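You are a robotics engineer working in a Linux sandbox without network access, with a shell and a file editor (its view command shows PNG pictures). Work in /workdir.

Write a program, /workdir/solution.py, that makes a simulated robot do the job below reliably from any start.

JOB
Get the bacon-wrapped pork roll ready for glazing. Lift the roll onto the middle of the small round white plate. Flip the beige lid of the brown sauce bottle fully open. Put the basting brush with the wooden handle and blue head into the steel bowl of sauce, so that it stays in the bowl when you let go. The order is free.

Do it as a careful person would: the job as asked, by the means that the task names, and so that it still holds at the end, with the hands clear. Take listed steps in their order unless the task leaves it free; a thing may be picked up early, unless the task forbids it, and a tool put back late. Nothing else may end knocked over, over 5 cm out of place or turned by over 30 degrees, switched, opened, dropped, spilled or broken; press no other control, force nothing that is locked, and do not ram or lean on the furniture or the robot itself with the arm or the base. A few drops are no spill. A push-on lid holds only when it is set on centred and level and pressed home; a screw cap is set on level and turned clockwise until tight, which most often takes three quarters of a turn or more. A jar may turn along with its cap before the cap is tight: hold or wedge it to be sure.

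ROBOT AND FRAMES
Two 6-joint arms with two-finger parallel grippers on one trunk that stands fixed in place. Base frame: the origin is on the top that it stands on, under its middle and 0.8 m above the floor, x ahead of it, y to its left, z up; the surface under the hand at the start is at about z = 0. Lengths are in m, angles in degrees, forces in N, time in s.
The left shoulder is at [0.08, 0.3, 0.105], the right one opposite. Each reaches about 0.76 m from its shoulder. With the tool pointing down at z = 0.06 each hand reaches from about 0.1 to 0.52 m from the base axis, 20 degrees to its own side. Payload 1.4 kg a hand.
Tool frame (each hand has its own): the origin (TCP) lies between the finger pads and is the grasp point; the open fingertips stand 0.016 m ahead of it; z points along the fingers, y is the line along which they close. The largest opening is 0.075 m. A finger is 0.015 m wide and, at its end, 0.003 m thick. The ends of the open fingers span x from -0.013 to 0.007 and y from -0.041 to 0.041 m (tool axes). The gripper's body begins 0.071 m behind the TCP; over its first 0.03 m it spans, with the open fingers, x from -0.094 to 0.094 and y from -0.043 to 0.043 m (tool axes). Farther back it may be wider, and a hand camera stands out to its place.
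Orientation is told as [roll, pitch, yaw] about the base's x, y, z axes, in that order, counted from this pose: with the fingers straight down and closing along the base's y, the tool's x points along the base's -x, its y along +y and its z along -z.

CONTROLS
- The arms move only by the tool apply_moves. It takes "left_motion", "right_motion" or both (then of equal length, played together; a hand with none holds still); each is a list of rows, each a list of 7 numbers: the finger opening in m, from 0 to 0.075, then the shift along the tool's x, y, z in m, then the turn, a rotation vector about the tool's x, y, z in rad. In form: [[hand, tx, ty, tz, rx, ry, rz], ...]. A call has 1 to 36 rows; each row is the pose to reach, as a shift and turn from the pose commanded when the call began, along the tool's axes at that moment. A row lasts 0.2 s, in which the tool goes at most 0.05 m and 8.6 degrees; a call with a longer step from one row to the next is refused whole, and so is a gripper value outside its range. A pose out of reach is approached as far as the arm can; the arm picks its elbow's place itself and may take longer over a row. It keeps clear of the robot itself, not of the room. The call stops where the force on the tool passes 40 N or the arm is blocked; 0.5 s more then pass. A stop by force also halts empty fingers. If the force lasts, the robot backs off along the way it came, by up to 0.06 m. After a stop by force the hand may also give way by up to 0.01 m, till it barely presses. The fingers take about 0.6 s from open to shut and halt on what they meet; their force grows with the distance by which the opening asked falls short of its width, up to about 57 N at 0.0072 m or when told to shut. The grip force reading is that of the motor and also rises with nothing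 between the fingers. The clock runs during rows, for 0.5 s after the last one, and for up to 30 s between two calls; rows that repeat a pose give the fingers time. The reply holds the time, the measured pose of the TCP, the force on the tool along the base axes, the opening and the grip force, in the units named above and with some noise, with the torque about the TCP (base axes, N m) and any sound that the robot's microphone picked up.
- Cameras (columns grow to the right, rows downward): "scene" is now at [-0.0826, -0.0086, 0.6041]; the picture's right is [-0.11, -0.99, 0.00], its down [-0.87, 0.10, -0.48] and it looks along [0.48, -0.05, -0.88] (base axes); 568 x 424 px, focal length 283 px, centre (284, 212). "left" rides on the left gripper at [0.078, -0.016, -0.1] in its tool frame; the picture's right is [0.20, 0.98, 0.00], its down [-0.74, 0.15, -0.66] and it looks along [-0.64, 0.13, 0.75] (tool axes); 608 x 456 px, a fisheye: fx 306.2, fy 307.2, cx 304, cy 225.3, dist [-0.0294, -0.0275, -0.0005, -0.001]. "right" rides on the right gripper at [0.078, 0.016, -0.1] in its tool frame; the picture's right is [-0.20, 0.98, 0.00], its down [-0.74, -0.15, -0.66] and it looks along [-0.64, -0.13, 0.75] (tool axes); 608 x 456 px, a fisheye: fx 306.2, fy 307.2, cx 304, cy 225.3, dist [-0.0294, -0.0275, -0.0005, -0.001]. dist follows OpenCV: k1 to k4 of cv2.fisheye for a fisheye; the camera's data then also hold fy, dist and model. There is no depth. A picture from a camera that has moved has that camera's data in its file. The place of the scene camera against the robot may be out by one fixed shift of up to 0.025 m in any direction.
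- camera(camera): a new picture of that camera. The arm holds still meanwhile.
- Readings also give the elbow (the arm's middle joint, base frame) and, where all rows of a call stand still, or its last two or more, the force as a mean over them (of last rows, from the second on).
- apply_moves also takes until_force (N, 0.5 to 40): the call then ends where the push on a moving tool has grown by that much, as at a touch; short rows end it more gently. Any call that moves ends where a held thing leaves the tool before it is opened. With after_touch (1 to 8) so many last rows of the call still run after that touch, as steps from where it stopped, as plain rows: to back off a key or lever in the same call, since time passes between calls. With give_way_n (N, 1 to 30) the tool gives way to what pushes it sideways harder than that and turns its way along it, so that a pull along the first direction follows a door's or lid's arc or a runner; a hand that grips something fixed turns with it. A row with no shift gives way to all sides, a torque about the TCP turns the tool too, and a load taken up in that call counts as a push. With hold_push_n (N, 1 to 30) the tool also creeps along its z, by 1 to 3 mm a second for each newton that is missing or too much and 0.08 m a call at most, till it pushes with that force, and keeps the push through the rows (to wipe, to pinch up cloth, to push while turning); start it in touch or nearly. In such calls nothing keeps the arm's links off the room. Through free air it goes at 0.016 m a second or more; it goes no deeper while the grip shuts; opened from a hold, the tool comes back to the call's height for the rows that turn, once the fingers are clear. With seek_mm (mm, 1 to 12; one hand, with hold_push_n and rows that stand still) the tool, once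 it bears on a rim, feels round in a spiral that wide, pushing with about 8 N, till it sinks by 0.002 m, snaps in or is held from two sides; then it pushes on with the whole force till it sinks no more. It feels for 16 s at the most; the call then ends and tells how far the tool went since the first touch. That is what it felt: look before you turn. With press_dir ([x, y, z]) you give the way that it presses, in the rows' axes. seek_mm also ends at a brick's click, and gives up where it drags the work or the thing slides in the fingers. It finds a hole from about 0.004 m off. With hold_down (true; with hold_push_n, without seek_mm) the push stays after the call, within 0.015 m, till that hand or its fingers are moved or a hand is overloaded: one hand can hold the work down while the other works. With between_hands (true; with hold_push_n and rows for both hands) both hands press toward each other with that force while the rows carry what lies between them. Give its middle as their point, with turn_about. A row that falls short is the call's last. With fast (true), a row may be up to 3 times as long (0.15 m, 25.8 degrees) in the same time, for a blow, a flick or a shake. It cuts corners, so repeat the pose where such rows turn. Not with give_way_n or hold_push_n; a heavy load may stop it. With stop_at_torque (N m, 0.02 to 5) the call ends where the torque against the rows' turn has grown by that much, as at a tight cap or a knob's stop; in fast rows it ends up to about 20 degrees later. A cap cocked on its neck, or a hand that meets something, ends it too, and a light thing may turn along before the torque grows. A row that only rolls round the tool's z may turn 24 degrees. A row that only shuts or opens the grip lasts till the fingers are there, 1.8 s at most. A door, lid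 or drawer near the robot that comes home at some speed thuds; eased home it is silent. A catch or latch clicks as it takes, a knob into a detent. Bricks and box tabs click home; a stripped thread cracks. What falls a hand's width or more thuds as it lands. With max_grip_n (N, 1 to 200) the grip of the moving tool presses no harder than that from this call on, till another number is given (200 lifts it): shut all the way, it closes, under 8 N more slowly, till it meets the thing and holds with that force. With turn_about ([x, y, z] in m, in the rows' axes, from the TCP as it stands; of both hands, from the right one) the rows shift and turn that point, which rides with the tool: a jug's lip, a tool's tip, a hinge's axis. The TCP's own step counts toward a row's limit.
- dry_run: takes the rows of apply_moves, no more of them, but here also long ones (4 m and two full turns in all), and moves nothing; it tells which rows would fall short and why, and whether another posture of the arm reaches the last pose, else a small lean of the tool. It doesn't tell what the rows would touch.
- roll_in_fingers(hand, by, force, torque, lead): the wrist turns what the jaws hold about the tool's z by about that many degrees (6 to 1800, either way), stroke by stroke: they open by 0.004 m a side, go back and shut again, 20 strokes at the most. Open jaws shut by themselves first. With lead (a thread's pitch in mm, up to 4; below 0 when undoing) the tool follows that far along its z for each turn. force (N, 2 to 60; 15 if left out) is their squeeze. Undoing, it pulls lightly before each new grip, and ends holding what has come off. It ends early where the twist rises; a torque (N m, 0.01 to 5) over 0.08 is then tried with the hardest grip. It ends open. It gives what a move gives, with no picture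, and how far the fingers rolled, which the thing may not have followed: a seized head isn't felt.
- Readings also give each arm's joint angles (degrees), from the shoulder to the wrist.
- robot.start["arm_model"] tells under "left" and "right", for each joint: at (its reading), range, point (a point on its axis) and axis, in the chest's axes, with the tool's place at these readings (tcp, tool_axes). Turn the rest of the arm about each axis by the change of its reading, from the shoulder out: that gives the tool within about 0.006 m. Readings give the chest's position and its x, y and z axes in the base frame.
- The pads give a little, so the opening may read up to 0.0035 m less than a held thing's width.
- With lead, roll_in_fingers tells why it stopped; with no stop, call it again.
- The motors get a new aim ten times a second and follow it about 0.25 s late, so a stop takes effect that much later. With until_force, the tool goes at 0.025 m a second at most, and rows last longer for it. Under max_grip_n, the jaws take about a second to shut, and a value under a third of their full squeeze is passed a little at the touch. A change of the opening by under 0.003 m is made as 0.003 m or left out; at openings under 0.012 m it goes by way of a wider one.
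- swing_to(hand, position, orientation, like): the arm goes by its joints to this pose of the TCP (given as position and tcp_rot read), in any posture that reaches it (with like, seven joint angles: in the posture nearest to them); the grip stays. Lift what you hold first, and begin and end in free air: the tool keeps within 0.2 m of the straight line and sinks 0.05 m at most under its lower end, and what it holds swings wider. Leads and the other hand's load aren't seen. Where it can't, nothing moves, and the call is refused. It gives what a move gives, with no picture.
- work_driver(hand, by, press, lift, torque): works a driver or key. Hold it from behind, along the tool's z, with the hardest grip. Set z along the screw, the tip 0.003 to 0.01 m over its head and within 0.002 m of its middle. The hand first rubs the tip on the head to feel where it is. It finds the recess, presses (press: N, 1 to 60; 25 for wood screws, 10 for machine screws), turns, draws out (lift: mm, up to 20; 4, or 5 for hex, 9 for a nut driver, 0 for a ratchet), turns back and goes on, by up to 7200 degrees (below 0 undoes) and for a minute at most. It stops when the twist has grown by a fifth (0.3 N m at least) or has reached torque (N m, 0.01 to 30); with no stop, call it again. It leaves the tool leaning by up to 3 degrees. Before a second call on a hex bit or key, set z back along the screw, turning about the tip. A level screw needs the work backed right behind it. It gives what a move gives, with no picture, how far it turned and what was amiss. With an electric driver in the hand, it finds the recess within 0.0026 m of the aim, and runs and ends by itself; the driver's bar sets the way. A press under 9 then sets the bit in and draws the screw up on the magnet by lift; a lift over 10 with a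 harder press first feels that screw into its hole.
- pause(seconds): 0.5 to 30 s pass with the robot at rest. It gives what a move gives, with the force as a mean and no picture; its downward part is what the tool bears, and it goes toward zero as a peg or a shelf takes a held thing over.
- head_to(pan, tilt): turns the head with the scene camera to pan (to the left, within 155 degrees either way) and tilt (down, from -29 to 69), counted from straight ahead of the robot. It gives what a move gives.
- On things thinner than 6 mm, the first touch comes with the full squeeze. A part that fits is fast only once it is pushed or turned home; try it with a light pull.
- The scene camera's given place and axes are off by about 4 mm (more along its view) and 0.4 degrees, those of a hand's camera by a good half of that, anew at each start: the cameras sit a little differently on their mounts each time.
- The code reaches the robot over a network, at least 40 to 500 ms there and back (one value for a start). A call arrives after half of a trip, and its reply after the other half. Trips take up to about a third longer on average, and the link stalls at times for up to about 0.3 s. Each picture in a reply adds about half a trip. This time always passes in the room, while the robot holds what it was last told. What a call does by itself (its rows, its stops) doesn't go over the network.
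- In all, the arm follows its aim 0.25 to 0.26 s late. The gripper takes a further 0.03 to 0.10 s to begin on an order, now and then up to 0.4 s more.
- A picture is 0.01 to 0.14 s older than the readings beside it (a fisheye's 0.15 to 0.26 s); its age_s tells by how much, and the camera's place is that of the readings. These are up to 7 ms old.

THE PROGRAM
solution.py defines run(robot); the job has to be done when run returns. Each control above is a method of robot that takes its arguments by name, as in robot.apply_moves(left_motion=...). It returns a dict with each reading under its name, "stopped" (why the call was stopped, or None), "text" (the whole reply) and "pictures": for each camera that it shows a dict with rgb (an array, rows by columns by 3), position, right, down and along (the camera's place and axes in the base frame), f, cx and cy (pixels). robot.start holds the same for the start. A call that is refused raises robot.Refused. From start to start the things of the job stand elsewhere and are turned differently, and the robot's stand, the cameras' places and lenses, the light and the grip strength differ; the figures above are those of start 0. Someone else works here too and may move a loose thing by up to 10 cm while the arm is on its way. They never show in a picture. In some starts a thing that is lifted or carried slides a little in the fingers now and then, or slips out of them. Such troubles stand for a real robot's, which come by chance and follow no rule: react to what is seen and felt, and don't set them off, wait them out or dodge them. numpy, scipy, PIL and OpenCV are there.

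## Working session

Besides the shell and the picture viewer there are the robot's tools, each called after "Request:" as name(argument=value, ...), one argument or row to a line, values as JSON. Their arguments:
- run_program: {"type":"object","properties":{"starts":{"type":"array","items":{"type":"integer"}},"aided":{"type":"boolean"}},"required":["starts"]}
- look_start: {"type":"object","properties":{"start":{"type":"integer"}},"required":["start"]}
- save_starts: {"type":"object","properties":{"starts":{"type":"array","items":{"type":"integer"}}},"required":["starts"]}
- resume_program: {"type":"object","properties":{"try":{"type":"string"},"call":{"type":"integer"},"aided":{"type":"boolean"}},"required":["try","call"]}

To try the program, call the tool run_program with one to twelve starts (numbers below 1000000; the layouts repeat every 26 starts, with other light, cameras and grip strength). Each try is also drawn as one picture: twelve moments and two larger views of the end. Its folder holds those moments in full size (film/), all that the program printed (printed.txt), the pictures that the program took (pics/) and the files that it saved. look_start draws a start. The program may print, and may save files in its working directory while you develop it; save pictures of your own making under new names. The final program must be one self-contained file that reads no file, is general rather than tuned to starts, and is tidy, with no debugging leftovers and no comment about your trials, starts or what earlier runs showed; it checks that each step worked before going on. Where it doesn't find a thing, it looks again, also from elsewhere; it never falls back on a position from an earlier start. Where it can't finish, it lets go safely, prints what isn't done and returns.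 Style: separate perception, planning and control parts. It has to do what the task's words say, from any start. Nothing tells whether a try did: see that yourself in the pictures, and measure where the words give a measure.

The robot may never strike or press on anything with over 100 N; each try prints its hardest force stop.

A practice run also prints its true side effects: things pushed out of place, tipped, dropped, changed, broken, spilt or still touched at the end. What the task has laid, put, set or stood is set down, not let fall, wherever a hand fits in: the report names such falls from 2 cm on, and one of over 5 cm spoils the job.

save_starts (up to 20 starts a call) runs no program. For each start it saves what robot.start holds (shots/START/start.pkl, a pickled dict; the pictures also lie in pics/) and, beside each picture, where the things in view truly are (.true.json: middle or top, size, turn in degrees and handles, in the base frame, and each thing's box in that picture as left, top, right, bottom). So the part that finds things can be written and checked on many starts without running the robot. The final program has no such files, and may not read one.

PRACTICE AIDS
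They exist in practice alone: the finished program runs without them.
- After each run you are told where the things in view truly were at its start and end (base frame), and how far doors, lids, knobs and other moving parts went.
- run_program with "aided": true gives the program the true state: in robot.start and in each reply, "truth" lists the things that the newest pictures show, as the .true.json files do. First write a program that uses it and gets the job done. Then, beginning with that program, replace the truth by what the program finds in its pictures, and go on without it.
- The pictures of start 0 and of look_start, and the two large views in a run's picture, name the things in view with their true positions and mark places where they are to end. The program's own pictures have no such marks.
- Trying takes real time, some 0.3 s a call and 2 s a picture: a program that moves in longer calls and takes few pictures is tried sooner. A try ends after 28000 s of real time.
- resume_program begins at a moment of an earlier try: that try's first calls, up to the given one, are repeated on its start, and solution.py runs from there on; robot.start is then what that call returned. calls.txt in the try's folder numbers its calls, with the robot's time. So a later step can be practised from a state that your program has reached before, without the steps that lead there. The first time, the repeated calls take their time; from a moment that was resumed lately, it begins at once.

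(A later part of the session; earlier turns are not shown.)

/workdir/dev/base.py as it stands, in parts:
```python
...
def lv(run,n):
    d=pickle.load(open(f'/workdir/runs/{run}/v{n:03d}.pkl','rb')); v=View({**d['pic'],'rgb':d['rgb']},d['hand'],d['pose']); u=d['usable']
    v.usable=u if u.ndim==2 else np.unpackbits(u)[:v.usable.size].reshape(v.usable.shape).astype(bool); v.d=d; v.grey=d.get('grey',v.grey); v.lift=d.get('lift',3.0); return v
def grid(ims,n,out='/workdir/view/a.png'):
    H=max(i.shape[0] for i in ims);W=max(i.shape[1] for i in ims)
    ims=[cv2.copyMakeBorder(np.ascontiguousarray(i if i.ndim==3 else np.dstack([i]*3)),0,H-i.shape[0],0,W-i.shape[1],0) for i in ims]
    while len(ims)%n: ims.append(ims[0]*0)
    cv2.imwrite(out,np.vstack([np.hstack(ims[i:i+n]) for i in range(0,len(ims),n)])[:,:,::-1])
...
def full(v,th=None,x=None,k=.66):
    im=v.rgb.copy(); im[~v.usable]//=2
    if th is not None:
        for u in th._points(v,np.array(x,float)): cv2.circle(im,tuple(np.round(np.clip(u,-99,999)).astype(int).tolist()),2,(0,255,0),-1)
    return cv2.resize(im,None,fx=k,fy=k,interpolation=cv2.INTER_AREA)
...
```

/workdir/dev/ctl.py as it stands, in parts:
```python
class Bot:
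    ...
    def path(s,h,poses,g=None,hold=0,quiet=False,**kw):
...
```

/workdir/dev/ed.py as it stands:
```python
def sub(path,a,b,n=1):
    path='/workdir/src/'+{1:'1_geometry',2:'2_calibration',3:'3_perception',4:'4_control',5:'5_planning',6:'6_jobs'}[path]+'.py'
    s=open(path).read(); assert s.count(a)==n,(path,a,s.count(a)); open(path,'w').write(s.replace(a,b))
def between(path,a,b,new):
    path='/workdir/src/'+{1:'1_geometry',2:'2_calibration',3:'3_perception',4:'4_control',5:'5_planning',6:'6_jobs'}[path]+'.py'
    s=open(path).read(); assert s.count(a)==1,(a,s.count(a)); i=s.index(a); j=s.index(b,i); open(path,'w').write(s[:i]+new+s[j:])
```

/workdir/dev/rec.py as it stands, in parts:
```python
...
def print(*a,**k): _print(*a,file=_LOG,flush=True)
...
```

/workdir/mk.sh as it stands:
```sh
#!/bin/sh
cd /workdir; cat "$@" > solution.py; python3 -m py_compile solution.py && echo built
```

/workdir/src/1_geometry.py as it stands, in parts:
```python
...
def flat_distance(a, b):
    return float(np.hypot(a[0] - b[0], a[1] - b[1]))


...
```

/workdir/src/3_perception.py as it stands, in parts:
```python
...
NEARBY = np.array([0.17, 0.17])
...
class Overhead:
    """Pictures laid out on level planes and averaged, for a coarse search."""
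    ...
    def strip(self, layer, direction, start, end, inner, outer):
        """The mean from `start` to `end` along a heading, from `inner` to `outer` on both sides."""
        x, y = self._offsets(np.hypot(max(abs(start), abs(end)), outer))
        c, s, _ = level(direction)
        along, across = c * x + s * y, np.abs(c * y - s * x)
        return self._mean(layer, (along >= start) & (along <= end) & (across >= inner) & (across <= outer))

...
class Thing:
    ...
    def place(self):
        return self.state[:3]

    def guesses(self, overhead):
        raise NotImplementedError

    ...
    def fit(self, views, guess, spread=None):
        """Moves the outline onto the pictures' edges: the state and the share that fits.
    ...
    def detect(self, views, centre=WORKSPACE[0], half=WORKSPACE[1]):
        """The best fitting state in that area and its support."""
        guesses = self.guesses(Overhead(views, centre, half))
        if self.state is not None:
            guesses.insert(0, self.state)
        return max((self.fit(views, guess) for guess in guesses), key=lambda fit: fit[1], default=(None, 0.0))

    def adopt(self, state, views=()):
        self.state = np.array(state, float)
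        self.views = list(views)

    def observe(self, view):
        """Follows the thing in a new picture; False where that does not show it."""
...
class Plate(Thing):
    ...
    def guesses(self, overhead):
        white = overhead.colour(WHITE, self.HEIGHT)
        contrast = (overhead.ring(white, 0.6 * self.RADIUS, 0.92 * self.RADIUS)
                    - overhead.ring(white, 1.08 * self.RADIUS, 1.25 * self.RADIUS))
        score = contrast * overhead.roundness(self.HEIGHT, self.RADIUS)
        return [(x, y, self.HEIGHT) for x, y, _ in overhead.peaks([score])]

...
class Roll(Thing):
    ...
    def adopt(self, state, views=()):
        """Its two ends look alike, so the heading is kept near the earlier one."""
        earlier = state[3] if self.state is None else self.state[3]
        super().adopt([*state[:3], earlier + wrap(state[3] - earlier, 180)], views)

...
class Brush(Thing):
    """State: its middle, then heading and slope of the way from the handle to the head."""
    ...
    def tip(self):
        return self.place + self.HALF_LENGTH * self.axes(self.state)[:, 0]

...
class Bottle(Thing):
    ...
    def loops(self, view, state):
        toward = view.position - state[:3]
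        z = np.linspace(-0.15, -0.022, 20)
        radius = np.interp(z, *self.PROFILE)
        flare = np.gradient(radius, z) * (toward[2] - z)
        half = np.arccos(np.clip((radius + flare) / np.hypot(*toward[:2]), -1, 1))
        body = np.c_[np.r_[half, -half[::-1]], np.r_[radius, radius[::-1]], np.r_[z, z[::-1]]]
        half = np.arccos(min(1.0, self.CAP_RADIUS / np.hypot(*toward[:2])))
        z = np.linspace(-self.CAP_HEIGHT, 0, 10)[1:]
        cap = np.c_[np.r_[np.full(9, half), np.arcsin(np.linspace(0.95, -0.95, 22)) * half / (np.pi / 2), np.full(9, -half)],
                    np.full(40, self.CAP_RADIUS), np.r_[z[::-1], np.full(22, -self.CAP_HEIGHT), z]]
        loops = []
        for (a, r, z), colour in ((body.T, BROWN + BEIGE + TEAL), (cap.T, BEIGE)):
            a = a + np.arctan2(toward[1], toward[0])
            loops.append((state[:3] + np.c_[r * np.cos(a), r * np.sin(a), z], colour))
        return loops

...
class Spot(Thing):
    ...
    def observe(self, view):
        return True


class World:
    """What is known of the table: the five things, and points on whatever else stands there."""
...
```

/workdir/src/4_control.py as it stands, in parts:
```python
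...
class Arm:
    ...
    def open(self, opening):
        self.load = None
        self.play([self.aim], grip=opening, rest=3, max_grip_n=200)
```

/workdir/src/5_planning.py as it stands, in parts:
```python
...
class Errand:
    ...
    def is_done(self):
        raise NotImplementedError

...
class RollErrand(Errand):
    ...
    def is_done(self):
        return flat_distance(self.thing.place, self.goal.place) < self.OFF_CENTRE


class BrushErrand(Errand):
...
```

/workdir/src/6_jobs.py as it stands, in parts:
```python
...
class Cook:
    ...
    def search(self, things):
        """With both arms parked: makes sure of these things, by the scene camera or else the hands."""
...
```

```bash
cd /workdir && cat > dev/t37.py <<'E'
exec(open('/workdir/dev/base.py').read())
b=Brush(); run='036_start103'; ims=[]
for k in (33,34,35):
    v=lv(run,k); x=np.array([0.4355,-0.2297,0.0514,-90.8014,-20.6307]); b.adopt(x)
    for g in [x]+b.guesses(Overhead([v],x[:2],NEARBY)):
        st,su=b.fit([v],g); print(k,np.array(g),st,round(su,2))
    ims.append(full(v,b,b.fit([v],x)[0],.6))
for k,x in ((33,[.436,-.229,.055,-90,-25]),(34,[0.4838,-0.229,0.0109,261.147,-17.24]),(35,[0.5177,-0.2972,-0.0052,260.7845,-21.666])): ims.append(full(lv(run,k),b,x,.6))
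grid(ims,3)
E
python dev/t37.py
python - <<'E'
import glob,re
rows=[]
for f in sorted(glob.glob('/workdir/runs/0[23][0-9]_start*/log.txt')):
    L=open(f).read().split('\n'); slope=None; style=None
    for i,l in enumerate(L):
        m=re.match(r'\s+observe (\w+) True \[(.*?)\]',l)
        if m: name=m[1]; st=list(map(float,m[2].split()))
        if 'plan_grasp' in l: style=l.strip()[11:]
        if 'shut<pick_up' in l and name=='brush':
            w=float(re.search(r' w ([\d.]+)',l)[1]); z=float(re.search(r'aim \[(.*?)\]',l)[1].split()[2])
            if w<.005: continue
            slip=[j for j in range(1,9) if i+j<len(L) and 'held thing left' in L[i+j] and L[i+j][0]=='#']
            rows.append((f.split('/')[3],st[4]<6,style,w,z,slip and re.search(r'cpu[\d.]+ (\S+) (n\d+)',L[i+slip[0]]).groups(),slip and re.search(r'row \d+',L[i+slip[0]])[0]))
print('on tongs',sum(not r[1] for r in rows),[(r[0],r[5],r[6]) for r in rows if not r[1] and r[5]])
for r in rows:
    if r[1]: print(r[0],*r[2:])
E
```

```text
33 [  0.4355  -0.2297   0.0514 -90.8014 -20.6307] [  0.4355  -0.2298   0.0513 -90.8233 -20.5088] 0.93
33 [  0.4485  -0.2007   0.006  270.       0.    ] [  0.4357  -0.2308   0.0492 268.1048 -12.9727] 0.87
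34 [  0.4355  -0.2297   0.0514 -90.8014 -20.6307] [  0.4518  -0.2317   0.0387 -84.2719 -28.3476] 0.72
34 [  0.4895  -0.2309   0.006  240.       0.    ] [  0.4833  -0.2295   0.0111 256.7673 -13.2332] 0.69
34 [  0.4305  -0.2301   0.0576 270.     -28.    ] [  0.4516  -0.2315   0.0389 275.4614 -28.1302] 0.73
35 [  0.4355  -0.2297   0.0514 -90.8014 -20.6307] [  0.4325  -0.2291   0.0556 -72.4992 -27.9735] 0.0
35 [  0.5063  -0.2807   0.006  210.       0.    ] [  0.525   -0.3008  -0.0096 255.1601 -19.6299] 0.7
35 [  0.4821  -0.2642   0.022  200.      10.    ] [  0.5287  -0.3022  -0.0114 242.6422 -13.9873] 0.59
on tongs 71 [('022_start33', ('_run<pick_up', 'n3'), 'row 4'), ('032_start64', ('pick_up<carry', 'n4'), 'row 5')]
021_start26 right (180, 70, 0, 0.08) 0.045 0.0173 0.059 [] []
021_start26 right (180, 80, 0, 0.08) 0.045 0.0173 0.058 [] []
021_start26 right (180, 80, 0, 0.08) 0.045 0.0171 0.062 [] []
021_start27 right (0, 80, 0, 0.033) 0.045 0.016 0.029 [] []
021_start28 right (180, 80, 0, 0.057) 0.03 0.0165 0.032 [] []
021_start29 right (180, 80, 0, 0.033) 0.045 0.0161 0.017 ('_run<pick_up', 'n3') row 4
021_start29 right (180, 80, 0, 0.033) 0.045 0.0161 0.017 [] []
021_start29 right (180, 70, 0, 0.057) 0.03 0.0168 0.032 ('_run<go', 'n14') row 10
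021_start29 right (180, 80, 0, 0.033) 0.045 0.0161 0.047 [] []
021_start30 right (180, 80, 0, 0.08) 0.045 0.017 0.062 [] []
021_start31 right (180, 80, 0, 0.033) 0.045 0.0158 0.013 [] []
021_start31 right (180, 80, 0, 0.08) 0.045 0.0171 0.03 [] []
022_start33 right (180, 90, 0, 0.057) 0.045 0.0167 0.015 [] []
027_start39 right (0, 90, 0, -0.028) 0.045 0.0241 0.016 [] []
027_start39 right (0, 90, 0, -0.008) 0.045 0.0206 0.017 [] []
027_start39 right (180, 80, 0, 0.057) 0.045 0.0164 0.017 [] []
028_start43 right (180, 70, 0, 0.033) 0.03 0.0156 0.017 [] []
028_start48 right (180, 80, 0, 0.033) 0.045 0.0159 0.018 [] []
028_start50 right (180, 80, 0, 0.033) 0.045 0.0158 0.02 [] []
030_start44 right (180, 70, 0, 0.033) 0.045 0.0158 0.019 [] []
030_start54 right (180, 80, 0, 0.033) 0.03 0.0157 0.017 [] []
030_start56 right (0, 80, 0, 0.033) 0.045 0.0158 0.02 [] []
032_start64 right (180, 80, 0, 0.033) 0.045 0.0158 0.018 [] []
032_start70 right (180, 70, 0, 0.033) 0.045 0.0159 0.02 [] []
032_start72 right (180, 80, 0, 0.033) 0.045 0.0159 0.017 [] []
033_start81 right (180, 80, 0, 0.033) 0.045 0.0158 0.016 [] []
033_start83 right (0, 105, -14, -0.008) 0.03 0.0186 0.021 ('pick_up<carry', 'n3') row 3
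034_start83 right (0, 105, -14, -0.028) 0.045 0.0215 0.022 ('pick_up<carry', 'n3') row 3
034_start83 right (0, 105, -7, -0.028) 0.03 0.0232 0.022 [] []
034_start83 right (180, 80, 0, 0.033) 0.045 0.0157 0.017 [] []
035_start93 right (180, 80, 0, 0.033) 0.045 0.0162 0.018 [] []
036_start100 right (180, 80, 0, 0.033) 0.045 0.016 0.017 ('pick_up<carry', 'n3') row 4
036_start100 right (180, 70, 0, 0.033) 0.045 0.016 0.018 [] []
036_start101 right (180, 70, 0, 0.033) 0.045 0.0156 0.015 ('pick_up<carry', 'n3') row 4
036_start101 right (180, 70, 0, 0.033) 0.045 0.0159 0.016 [] []
036_start88 right (180, 80, 0, 0.057) 0.045 0.0162 0.019 [] []
```

View /workdir/view/a.png

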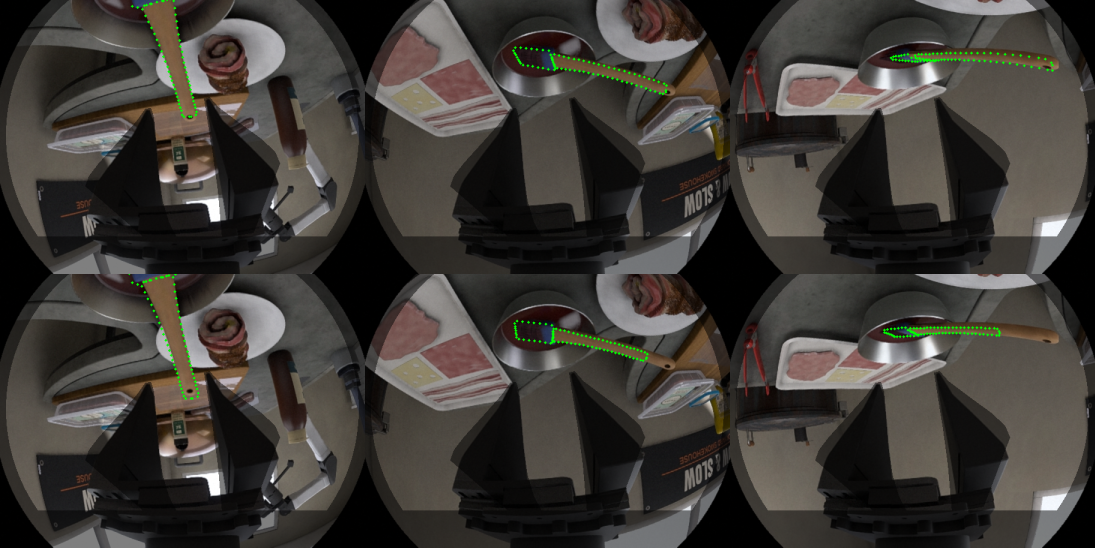

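```bash
cd /workdir && cat > dev/t38.py <<'E'
exec(open('/workdir/dev/base.py').read())
import re
# replays the looks at the brush after its release
bad=0;n=0;slopes=[]
for d in sorted(glob.glob('/workdir/runs/03[0-9]_start*'))[int(sys.argv[1])::2]:
    run=os.path.basename(d); L=open(d+'/log.txt').read().split('\n')
    idx=[i for i,l in enumerate(L) if 'open<set_down' in l]
    if not idx: continue
    i=idx[-1]; load=[l for l in L[:i] if l.startswith('   load')][-1]; st=np.array(re.findall(r'\[(.*?)\]',load)[2].split(),float)
    if len(st)<5: continue
    w=World(); w.brush.adopt(st); w.bowl.adopt(np.array(re.findall(r'\[(.*?)\]',[l for l in L[:i] if 'observe bowl True' in l][-1])[0].split(),float)); e=BrushErrand(w); out=[]
    for l in L[i:]:
        if 'verify' in l: break
        m=re.match(r'\s+detect brush v(\d+) (\w+)',l)
        if m:
            ok=w.brush.observe(lv(run,int(m[1]))); out.append((ok,bool(e.is_done()),w.brush.state.copy(),flat_distance(w.brush.tip,w.bowl.place),w.brush.tip[2]-w.bowl.place[2]))
    n+=1; slopes.append([out[1][2][4],out[1][3],out[1][4]])
    if not(out[1][0] and out[1][1]): bad+=1; print(run,out)
print(n,bad,np.percentile(slopes,[0,10,50,90,100],axis=0).T)
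E
(python dev/t38.py 0 > /tmp/a.txt & python dev/t38.py 1 > /tmp/b.txt; wait); cat /tmp/a.txt /tmp/b.txt | cut -c1-330
cat > /tmp/e.py <<'E'
exec(open('/workdir/dev/ed.py').read())
between(3,'        """The best fitting state in that area and its support."""','    def adopt(self, state, views=()):\n        self.state','''        """The best fitting state in that area and its support. In a near tie it is where it was."""
        fits = [self.fit(views, guess) for guess in self.guesses(Overhead(views, centre, half))]
        best = max(fits, key=lambda fit: fit[1], default=(None, 0.0))
        known = (None, 0.0) if self.state is None else self.fit(views, self.state)
        return known if known[1] >= best[1] or known[1] > max(best[1] - 0.1, self.enough) else best

''')
sub(3,"""        cap = np.c_[np.r_[np.full(9, half), np.arcsin(np.linspace(0.95, -0.95, 22)) * half / (np.pi / 2), np.full(9, -half)],
""","""        front = np.arcsin(np.linspace(0.95, -0.95, 22)) * half / (np.pi / 2)
        cap = np.c_[np.r_[np.full(9, half), front, np.full(9, -half)],
""")
E
python /tmp/e.py; (python dev/t38.py 0 > /tmp/a.txt & python dev/t38.py 1 > /tmp/b.txt; wait); cat /tmp/a.txt /tmp/b.txt | cut -c1-330
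```

```text
036_start103 [(True, True, array([  0.4355,  -0.2297,   0.0513, -90.8283, -20.5028]), 0.04197515456906703, np.float64(-0.03180993398509512)), (True, False, array([  0.4625,  -0.234 ,   0.028 , 259.844 , -16.0569]), 0.04818594390390351, np.float64(-0.0475)), (True, False, array([  0.4538,  -0.2558,   0.0355, 257.1087, -20.4722]),
29 1 [[-28.3499 -23.9447 -23.4917 -21.8582 -16.0569]
 [  0.0359   0.0363   0.0386   0.0424   0.0482]
 [ -0.051   -0.0401  -0.036   -0.0343  -0.0329]]
28 0 [[-27.8258 -25.479  -23.8198 -22.8332 -22.1808]
 [  0.0325   0.0344   0.0377   0.0396   0.0414]
 [ -0.0406  -0.0395  -0.0361  -0.035   -0.0329]]
29 0 [[-24.2952 -23.955  -23.6094 -22.2204 -21.3929]
 [  0.0359   0.0362   0.0383   0.0407   0.0424]
 [ -0.0382  -0.0372  -0.0357  -0.0343  -0.0329]]
28 0 [[-27.8258 -25.479  -23.8439 -22.8218 -22.1893]
 [  0.0325   0.0344   0.0377   0.0396   0.0415]
 [ -0.0406  -0.0395  -0.0361  -0.035   -0.0329]]
```

```bash
cd /workdir && ./mk.sh src/[1-6]_*.py && rm -rf src_bak037 && cp -r src src_bak037 && sed -n 1,45p solution.py && grep -n "#" solution.py | grep -v "# ---" | cut -c1-170 && awk 'length>118' solution.py | wc -l && cat src/4_control.py | sed -n 25,184p
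```

```text
built
"""Roll onto the plate, brush into the sauce bowl, sauce lid flipped open.

Parts: geometry, calibration, perception, control, planning, the three jobs.
Poses are (position, rotation matrix) in the base frame; m, N and degrees.
"""
from collections import namedtuple
from copy import copy
from functools import partial
from itertools import combinations, cycle, permutations, product

import cv2
import numpy as np
from scipy import ndimage
from scipy.optimize import least_squares
from scipy.spatial import cKDTree
from scipy.spatial.distance import cdist
from scipy.spatial.transform import Rotation

HANDS = ("left", "right")
UP = np.array([0.0, 0.0, 1.0])
TOOL_DOWN = np.diag([-1.0, 1.0, -1.0])
FULL_OPENING = 0.075
TIP_AHEAD = 0.016
# Sections through a finger in the tool frame: z, least x, greatest x, thickness.
FINGER_SECTIONS = [(0.0165, -0.003, 0.006, 0.0025), (0.0, -0.013, 0.0075, 0.006),
                   (-0.02, -0.026, 0.0075, 0.016), (-0.035, -0.04, 0.0075, 0.024),
                   (-0.045, -0.06, 0.0075, 0.028), (-0.052, -0.096, 0.0075, 0.028),
                   (-0.066, -0.096, 0.0075, 0.028)]


class Trouble(Exception):
    """A step cannot be carried on as planned."""


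class OutOfReach(Trouble):
    """There is no pose for a step."""


# ---------------------------------------------------------------------------
# Geometry
# ---------------------------------------------------------------------------

def unit(v):
    v = np.asarray(v, float)
    return v / np.maximum(np.linalg.norm(v, axis=-1, keepdims=True), 1e-12)
24:# Sections through a finger in the tool frame: z, least x, greatest x, thickness.
40:# Geometry
203:        self.grey, self.lift = np.full(3, 90.0), 3.0  # the table's colour; what is added to the pixels
256:# Calibration: joint offsets and camera mounts, from the hands' own pictures
453:# Perception: colours, outlines and the five things
456:# A colour is a set of boxes over the three tones, see `tones`.
650:    spread = ()       # how far each number of the state may stray from a guess
651:    tolerance = 0.0015  # how far the real outline may lie from the modelled one
652:    enough = 0.55     # share of the outline that has to be seen for a find
654:    SHAPE = None      # spheres in its own frame, for keeping it in view and keeping clear of it
659:        self.sightings = {}  # where each hand has seen it last
660:        self.drift = 0.0     # how far it had moved at the newest sighting
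958:        # Heights of the ferrule's edge and slopes: flat, propped up, in the bowl, leaning on it.
986:            # Where its side wall shows, the lower edge is the silhouette; elsewhere the upper one.
1013:        self.tab = 0.0    # heading from the cap's middle to the lid's tab
1014:        self.angle = 0.0  # how far the lid is open
1192:# Control: moves in true poses, gripping, pictures
1196:# Paces: the longest shift and turn in one row.
1202:Load = namedtuple("Load", "thing pose")  # a held thing and its pose in the tool frame
1376:# Planning: clearances, routes, viewpoints, grasps and the work on the lid
1381:LOW_THINGS = 0.02  # boards and trays up to this height do not show as clutter
1384:# The robot keeps the rail of the fingers (tool frame) this far from its arm's foot (from the first joint).
1450:        # Clutter reaches farther than its points, and the arm is slimmer than its spheres:
1451:        # a pose that is clear only by the narrower measure is just acceptable.
1565:Grasp = namedtuple("Grasp", "arm style pose opening")  # the tool's pose in the thing's frame
1571:    HOVER = 0.07      # length of the straight approach
1574:    WIDTHS = ()       # finger openings that show a proper hold
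1575:    TOUCH_DOWN = 0.0  # the last stretch of the approach, on which the fingers may meet the support
1576:    OVERREACH = 0.0   # how far past the planned grip they feel for it
1581:        self.released = False  # whether the hand has set it down at its goal
1690:    GRIPS = (0.033, 0.057, 0.08)  # from its middle toward the handle's end, the best first
1691:    LEANS = (0, -7, 7)            # of the fingers, round the handle
1750:        self.hold = hold    # rotation of the holding hand
1751:        self.slant = slant  # of the opening fingers, against the way from the tab to the hinge
1753:        self.reach = 0.008  # of the fingertips past the middle of the tab
1825:# The jobs
1829:FAILURES = (Trouble, ValueError, IndexError, cv2.error)  # a poor picture can make a fit break down
1830:# Left-hand poses above all that stands on the table: position, azimuth, dip, spin.
1835:SURVEY_SHIFTS = (0.0, -0.015, 0.008, -0.007)  # along x, so that no survey repeats the one before
1850:        self.sights = {}  # per arm and thing: the directions in which the hand has looked at it
1852:    # -- Getting about ------------------------------------------------------
1900:    # -- Looking ------------------------------------------------------------
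1999:    # -- The roll and the brush ----------------------------------------------
2105:    # -- The lid --------------------------------------------------------------
2185:    # -- All together ---------------------------------------------------------
0
    def other(self, arm):
        return self.arms[1 - self.arms.index(arm)]

    def call(self, control, **arguments):
        try:
            reply = getattr(self.robot, control)(**arguments)
        except self.robot.Refused as refusal:
            raise Trouble(f"{control} was refused: {refusal}") from refusal
        self.reply = {**self.reply, **reply}
        return reply

    def picture(self, camera):
        return self.call("camera", camera=camera)["pictures"][camera]


class Arm:
    """One arm. Its poses are true ones: the calibrated offsets are taken out here."""

    def __init__(self, rig, hand):
        self.rig = rig
        self.hand = hand
        self.side = 1 if hand == "left" else -1
        self.model = rig.models[hand]
        self.chain = self.model.chain
        self.aim = self.angles
        self.grip = min(FULL_OPENING, self.opening)
        self.load = None

    @property
    def angles(self):
        return self.model.motor_angles(self.rig.reply)

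    @property
    def pose(self):
        return self.model.tool_pose(self.angles)

    @property
    def target(self):
        """The pose last commanded."""
        return self.model.tool_pose(self.aim)

    @property
    def opening(self):
        return self.rig.reply[self.hand + "_gripper_width"]

    @property
    def holding(self):
        return self.grip == 0 and self.opening > 0.006

    def azimuth(self, point):
        return heading(np.asarray(point) - self.chain.points[0])

    def distance(self, point):
        return flat_distance(point, self.chain.points[0])

    def solve(self, pose, near=None, slack=1.5):
        """Motor angles for a true pose; None where the joints do not allow it."""
        seed = self.chain.reference if near is None else near
        q = self.chain.inverse(pose, seed + self.model.offsets)
        if q is None or self.chain.slack(q - self.model.offsets) < slack:
            return None
        return q - self.model.offsets

    def solve_all(self, poses, near=None, slack=1.5):
        path = []
        for pose in poses:
            near = self.solve(pose, near, slack)
            if near is None:
                return None
            path.append(near)
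        return path

    def joint_path(self, start, end, pace=BRISK):
        """Motor angles from `start` to `end`, so close together that `pace` is kept."""
        count = 1
        while True:
            path = [start + (end - start) * k / count for k in range(count + 1)]
            poses = [self.chain.forward(q) for q in path]
            excess = max(max(np.linalg.norm(a[0] - b[0]) / pace[0], angle_between(a[1], b[1]) / pace[1])
                         for a, b in zip(poses, poses[1:]))
            if excess <= 1:
                return path[1:]
            count = int(np.ceil(count * excess))

    def _motion(self, path):
        origin, axes = self.chain.forward(self.aim)
        return {self.hand + "_motion": [[self.grip, *(axes.T @ (p - origin)).tolist(),
                                         *cv2.Rodrigues(axes.T @ rot)[0].ravel().tolist()]
                                        for p, rot in map(self.chain.forward, path)]}

    def is_allowed(self, poses):
        """Whether the robot's own guard lets the tool go through these poses to the last one."""
        path = self.solve_all(poses)
        path = [*np.linspace(self.aim, path[0], 7)[1:-1], *path]
        short = self.rig.call("dry_run", **self._motion(path)).get(self.hand + " hand would fall short", "")
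        return not short.split(" (")[0].endswith(f" {len(path)}")

    def play(self, path, grip=None, rest=1, **options):
        """Runs motor angles as rows. Returns why the robot stopped early, or None."""
        if grip is not None:
            self.grip = float(np.clip(grip, 0, FULL_OPENING))
        path = list(path) + [path[-1]] * rest
        for begin in range(0, len(path), MAX_ROWS):
            part = path[begin:begin + MAX_ROWS]
            reply = self.rig.call("apply_moves", **self._motion(part), **options)
            self.aim = part[-1]
            if reply["stopped"]:
                self.aim = self.angles
                return reply["stopped"]
        return None

    def run(self, path, **options):
        """As `play`, where a stop is not expected."""
        reason = self.play(path, **options)
        if reason:
            raise Trouble(f"the {self.hand} arm was stopped: {reason}")

    def path_through(self, poses, pace):
        stations = [self.target, *poses]
        steps = [step for a, b in zip(stations, stations[1:]) for step in straight(a, b, *pace)]
        path = self.solve_all(steps, self.aim, slack=0.0)
        if path is None:
            raise Trouble(f"the {self.hand} arm cannot reach along its path")
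        return path

    def line(self, *poses, pace=GENTLE, **options):
        self.run(self.path_through(poses, pace), **options)

    def feel(self, pose, force):
        """Moves slowly until the push has grown by `force`; returns how far it stayed short."""
        reason = self.play(self.path_through([pose], SLOW), until_force=force)
        short = float(np.linalg.norm(pose[0] - self.pose[0]))
        return short if reason or short > 0.015 else 0.0

    def settle(self, pose):
        """Trims the command until the soft joints have brought the tool to that place."""
        for _ in range(2):
            error = pose[0] - self.pose[0]
            if 0.0012 < np.linalg.norm(error) < 0.012:
                self.line(moved(self.target, error))

    def press(self, q, force, point):
        """Aims so far beyond `q` that the soft joints, held there, exert `force` at `point`."""
        _, _, points, axes = self.chain.links(q + self.model.offsets)
        torques = np.cross(axes, point - points) @ force
        self.run(self.joint_path(self.aim, q + np.degrees(torques / JOINT_STIFFNESS), SLOW))

    def resync(self):
        """In free air the arm rests near its aim, so the readings correct the reckoned aim."""
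        (p, rot), (q, other) = self.pose, self.target
        lost = not self.holding and (np.linalg.norm(p - q) > 0.006 or angle_between(rot, other) > 2)
        self.aim = self.aim + (1.0 if lost else 0.35) * (self.angles - self.aim)

    def shut(self, force):
        self.play([self.aim], grip=0.0, rest=5, max_grip_n=force)

    def open(self, opening):
        self.load = None
        self.play([self.aim], grip=opening, rest=3, max_grip_n=200)
```

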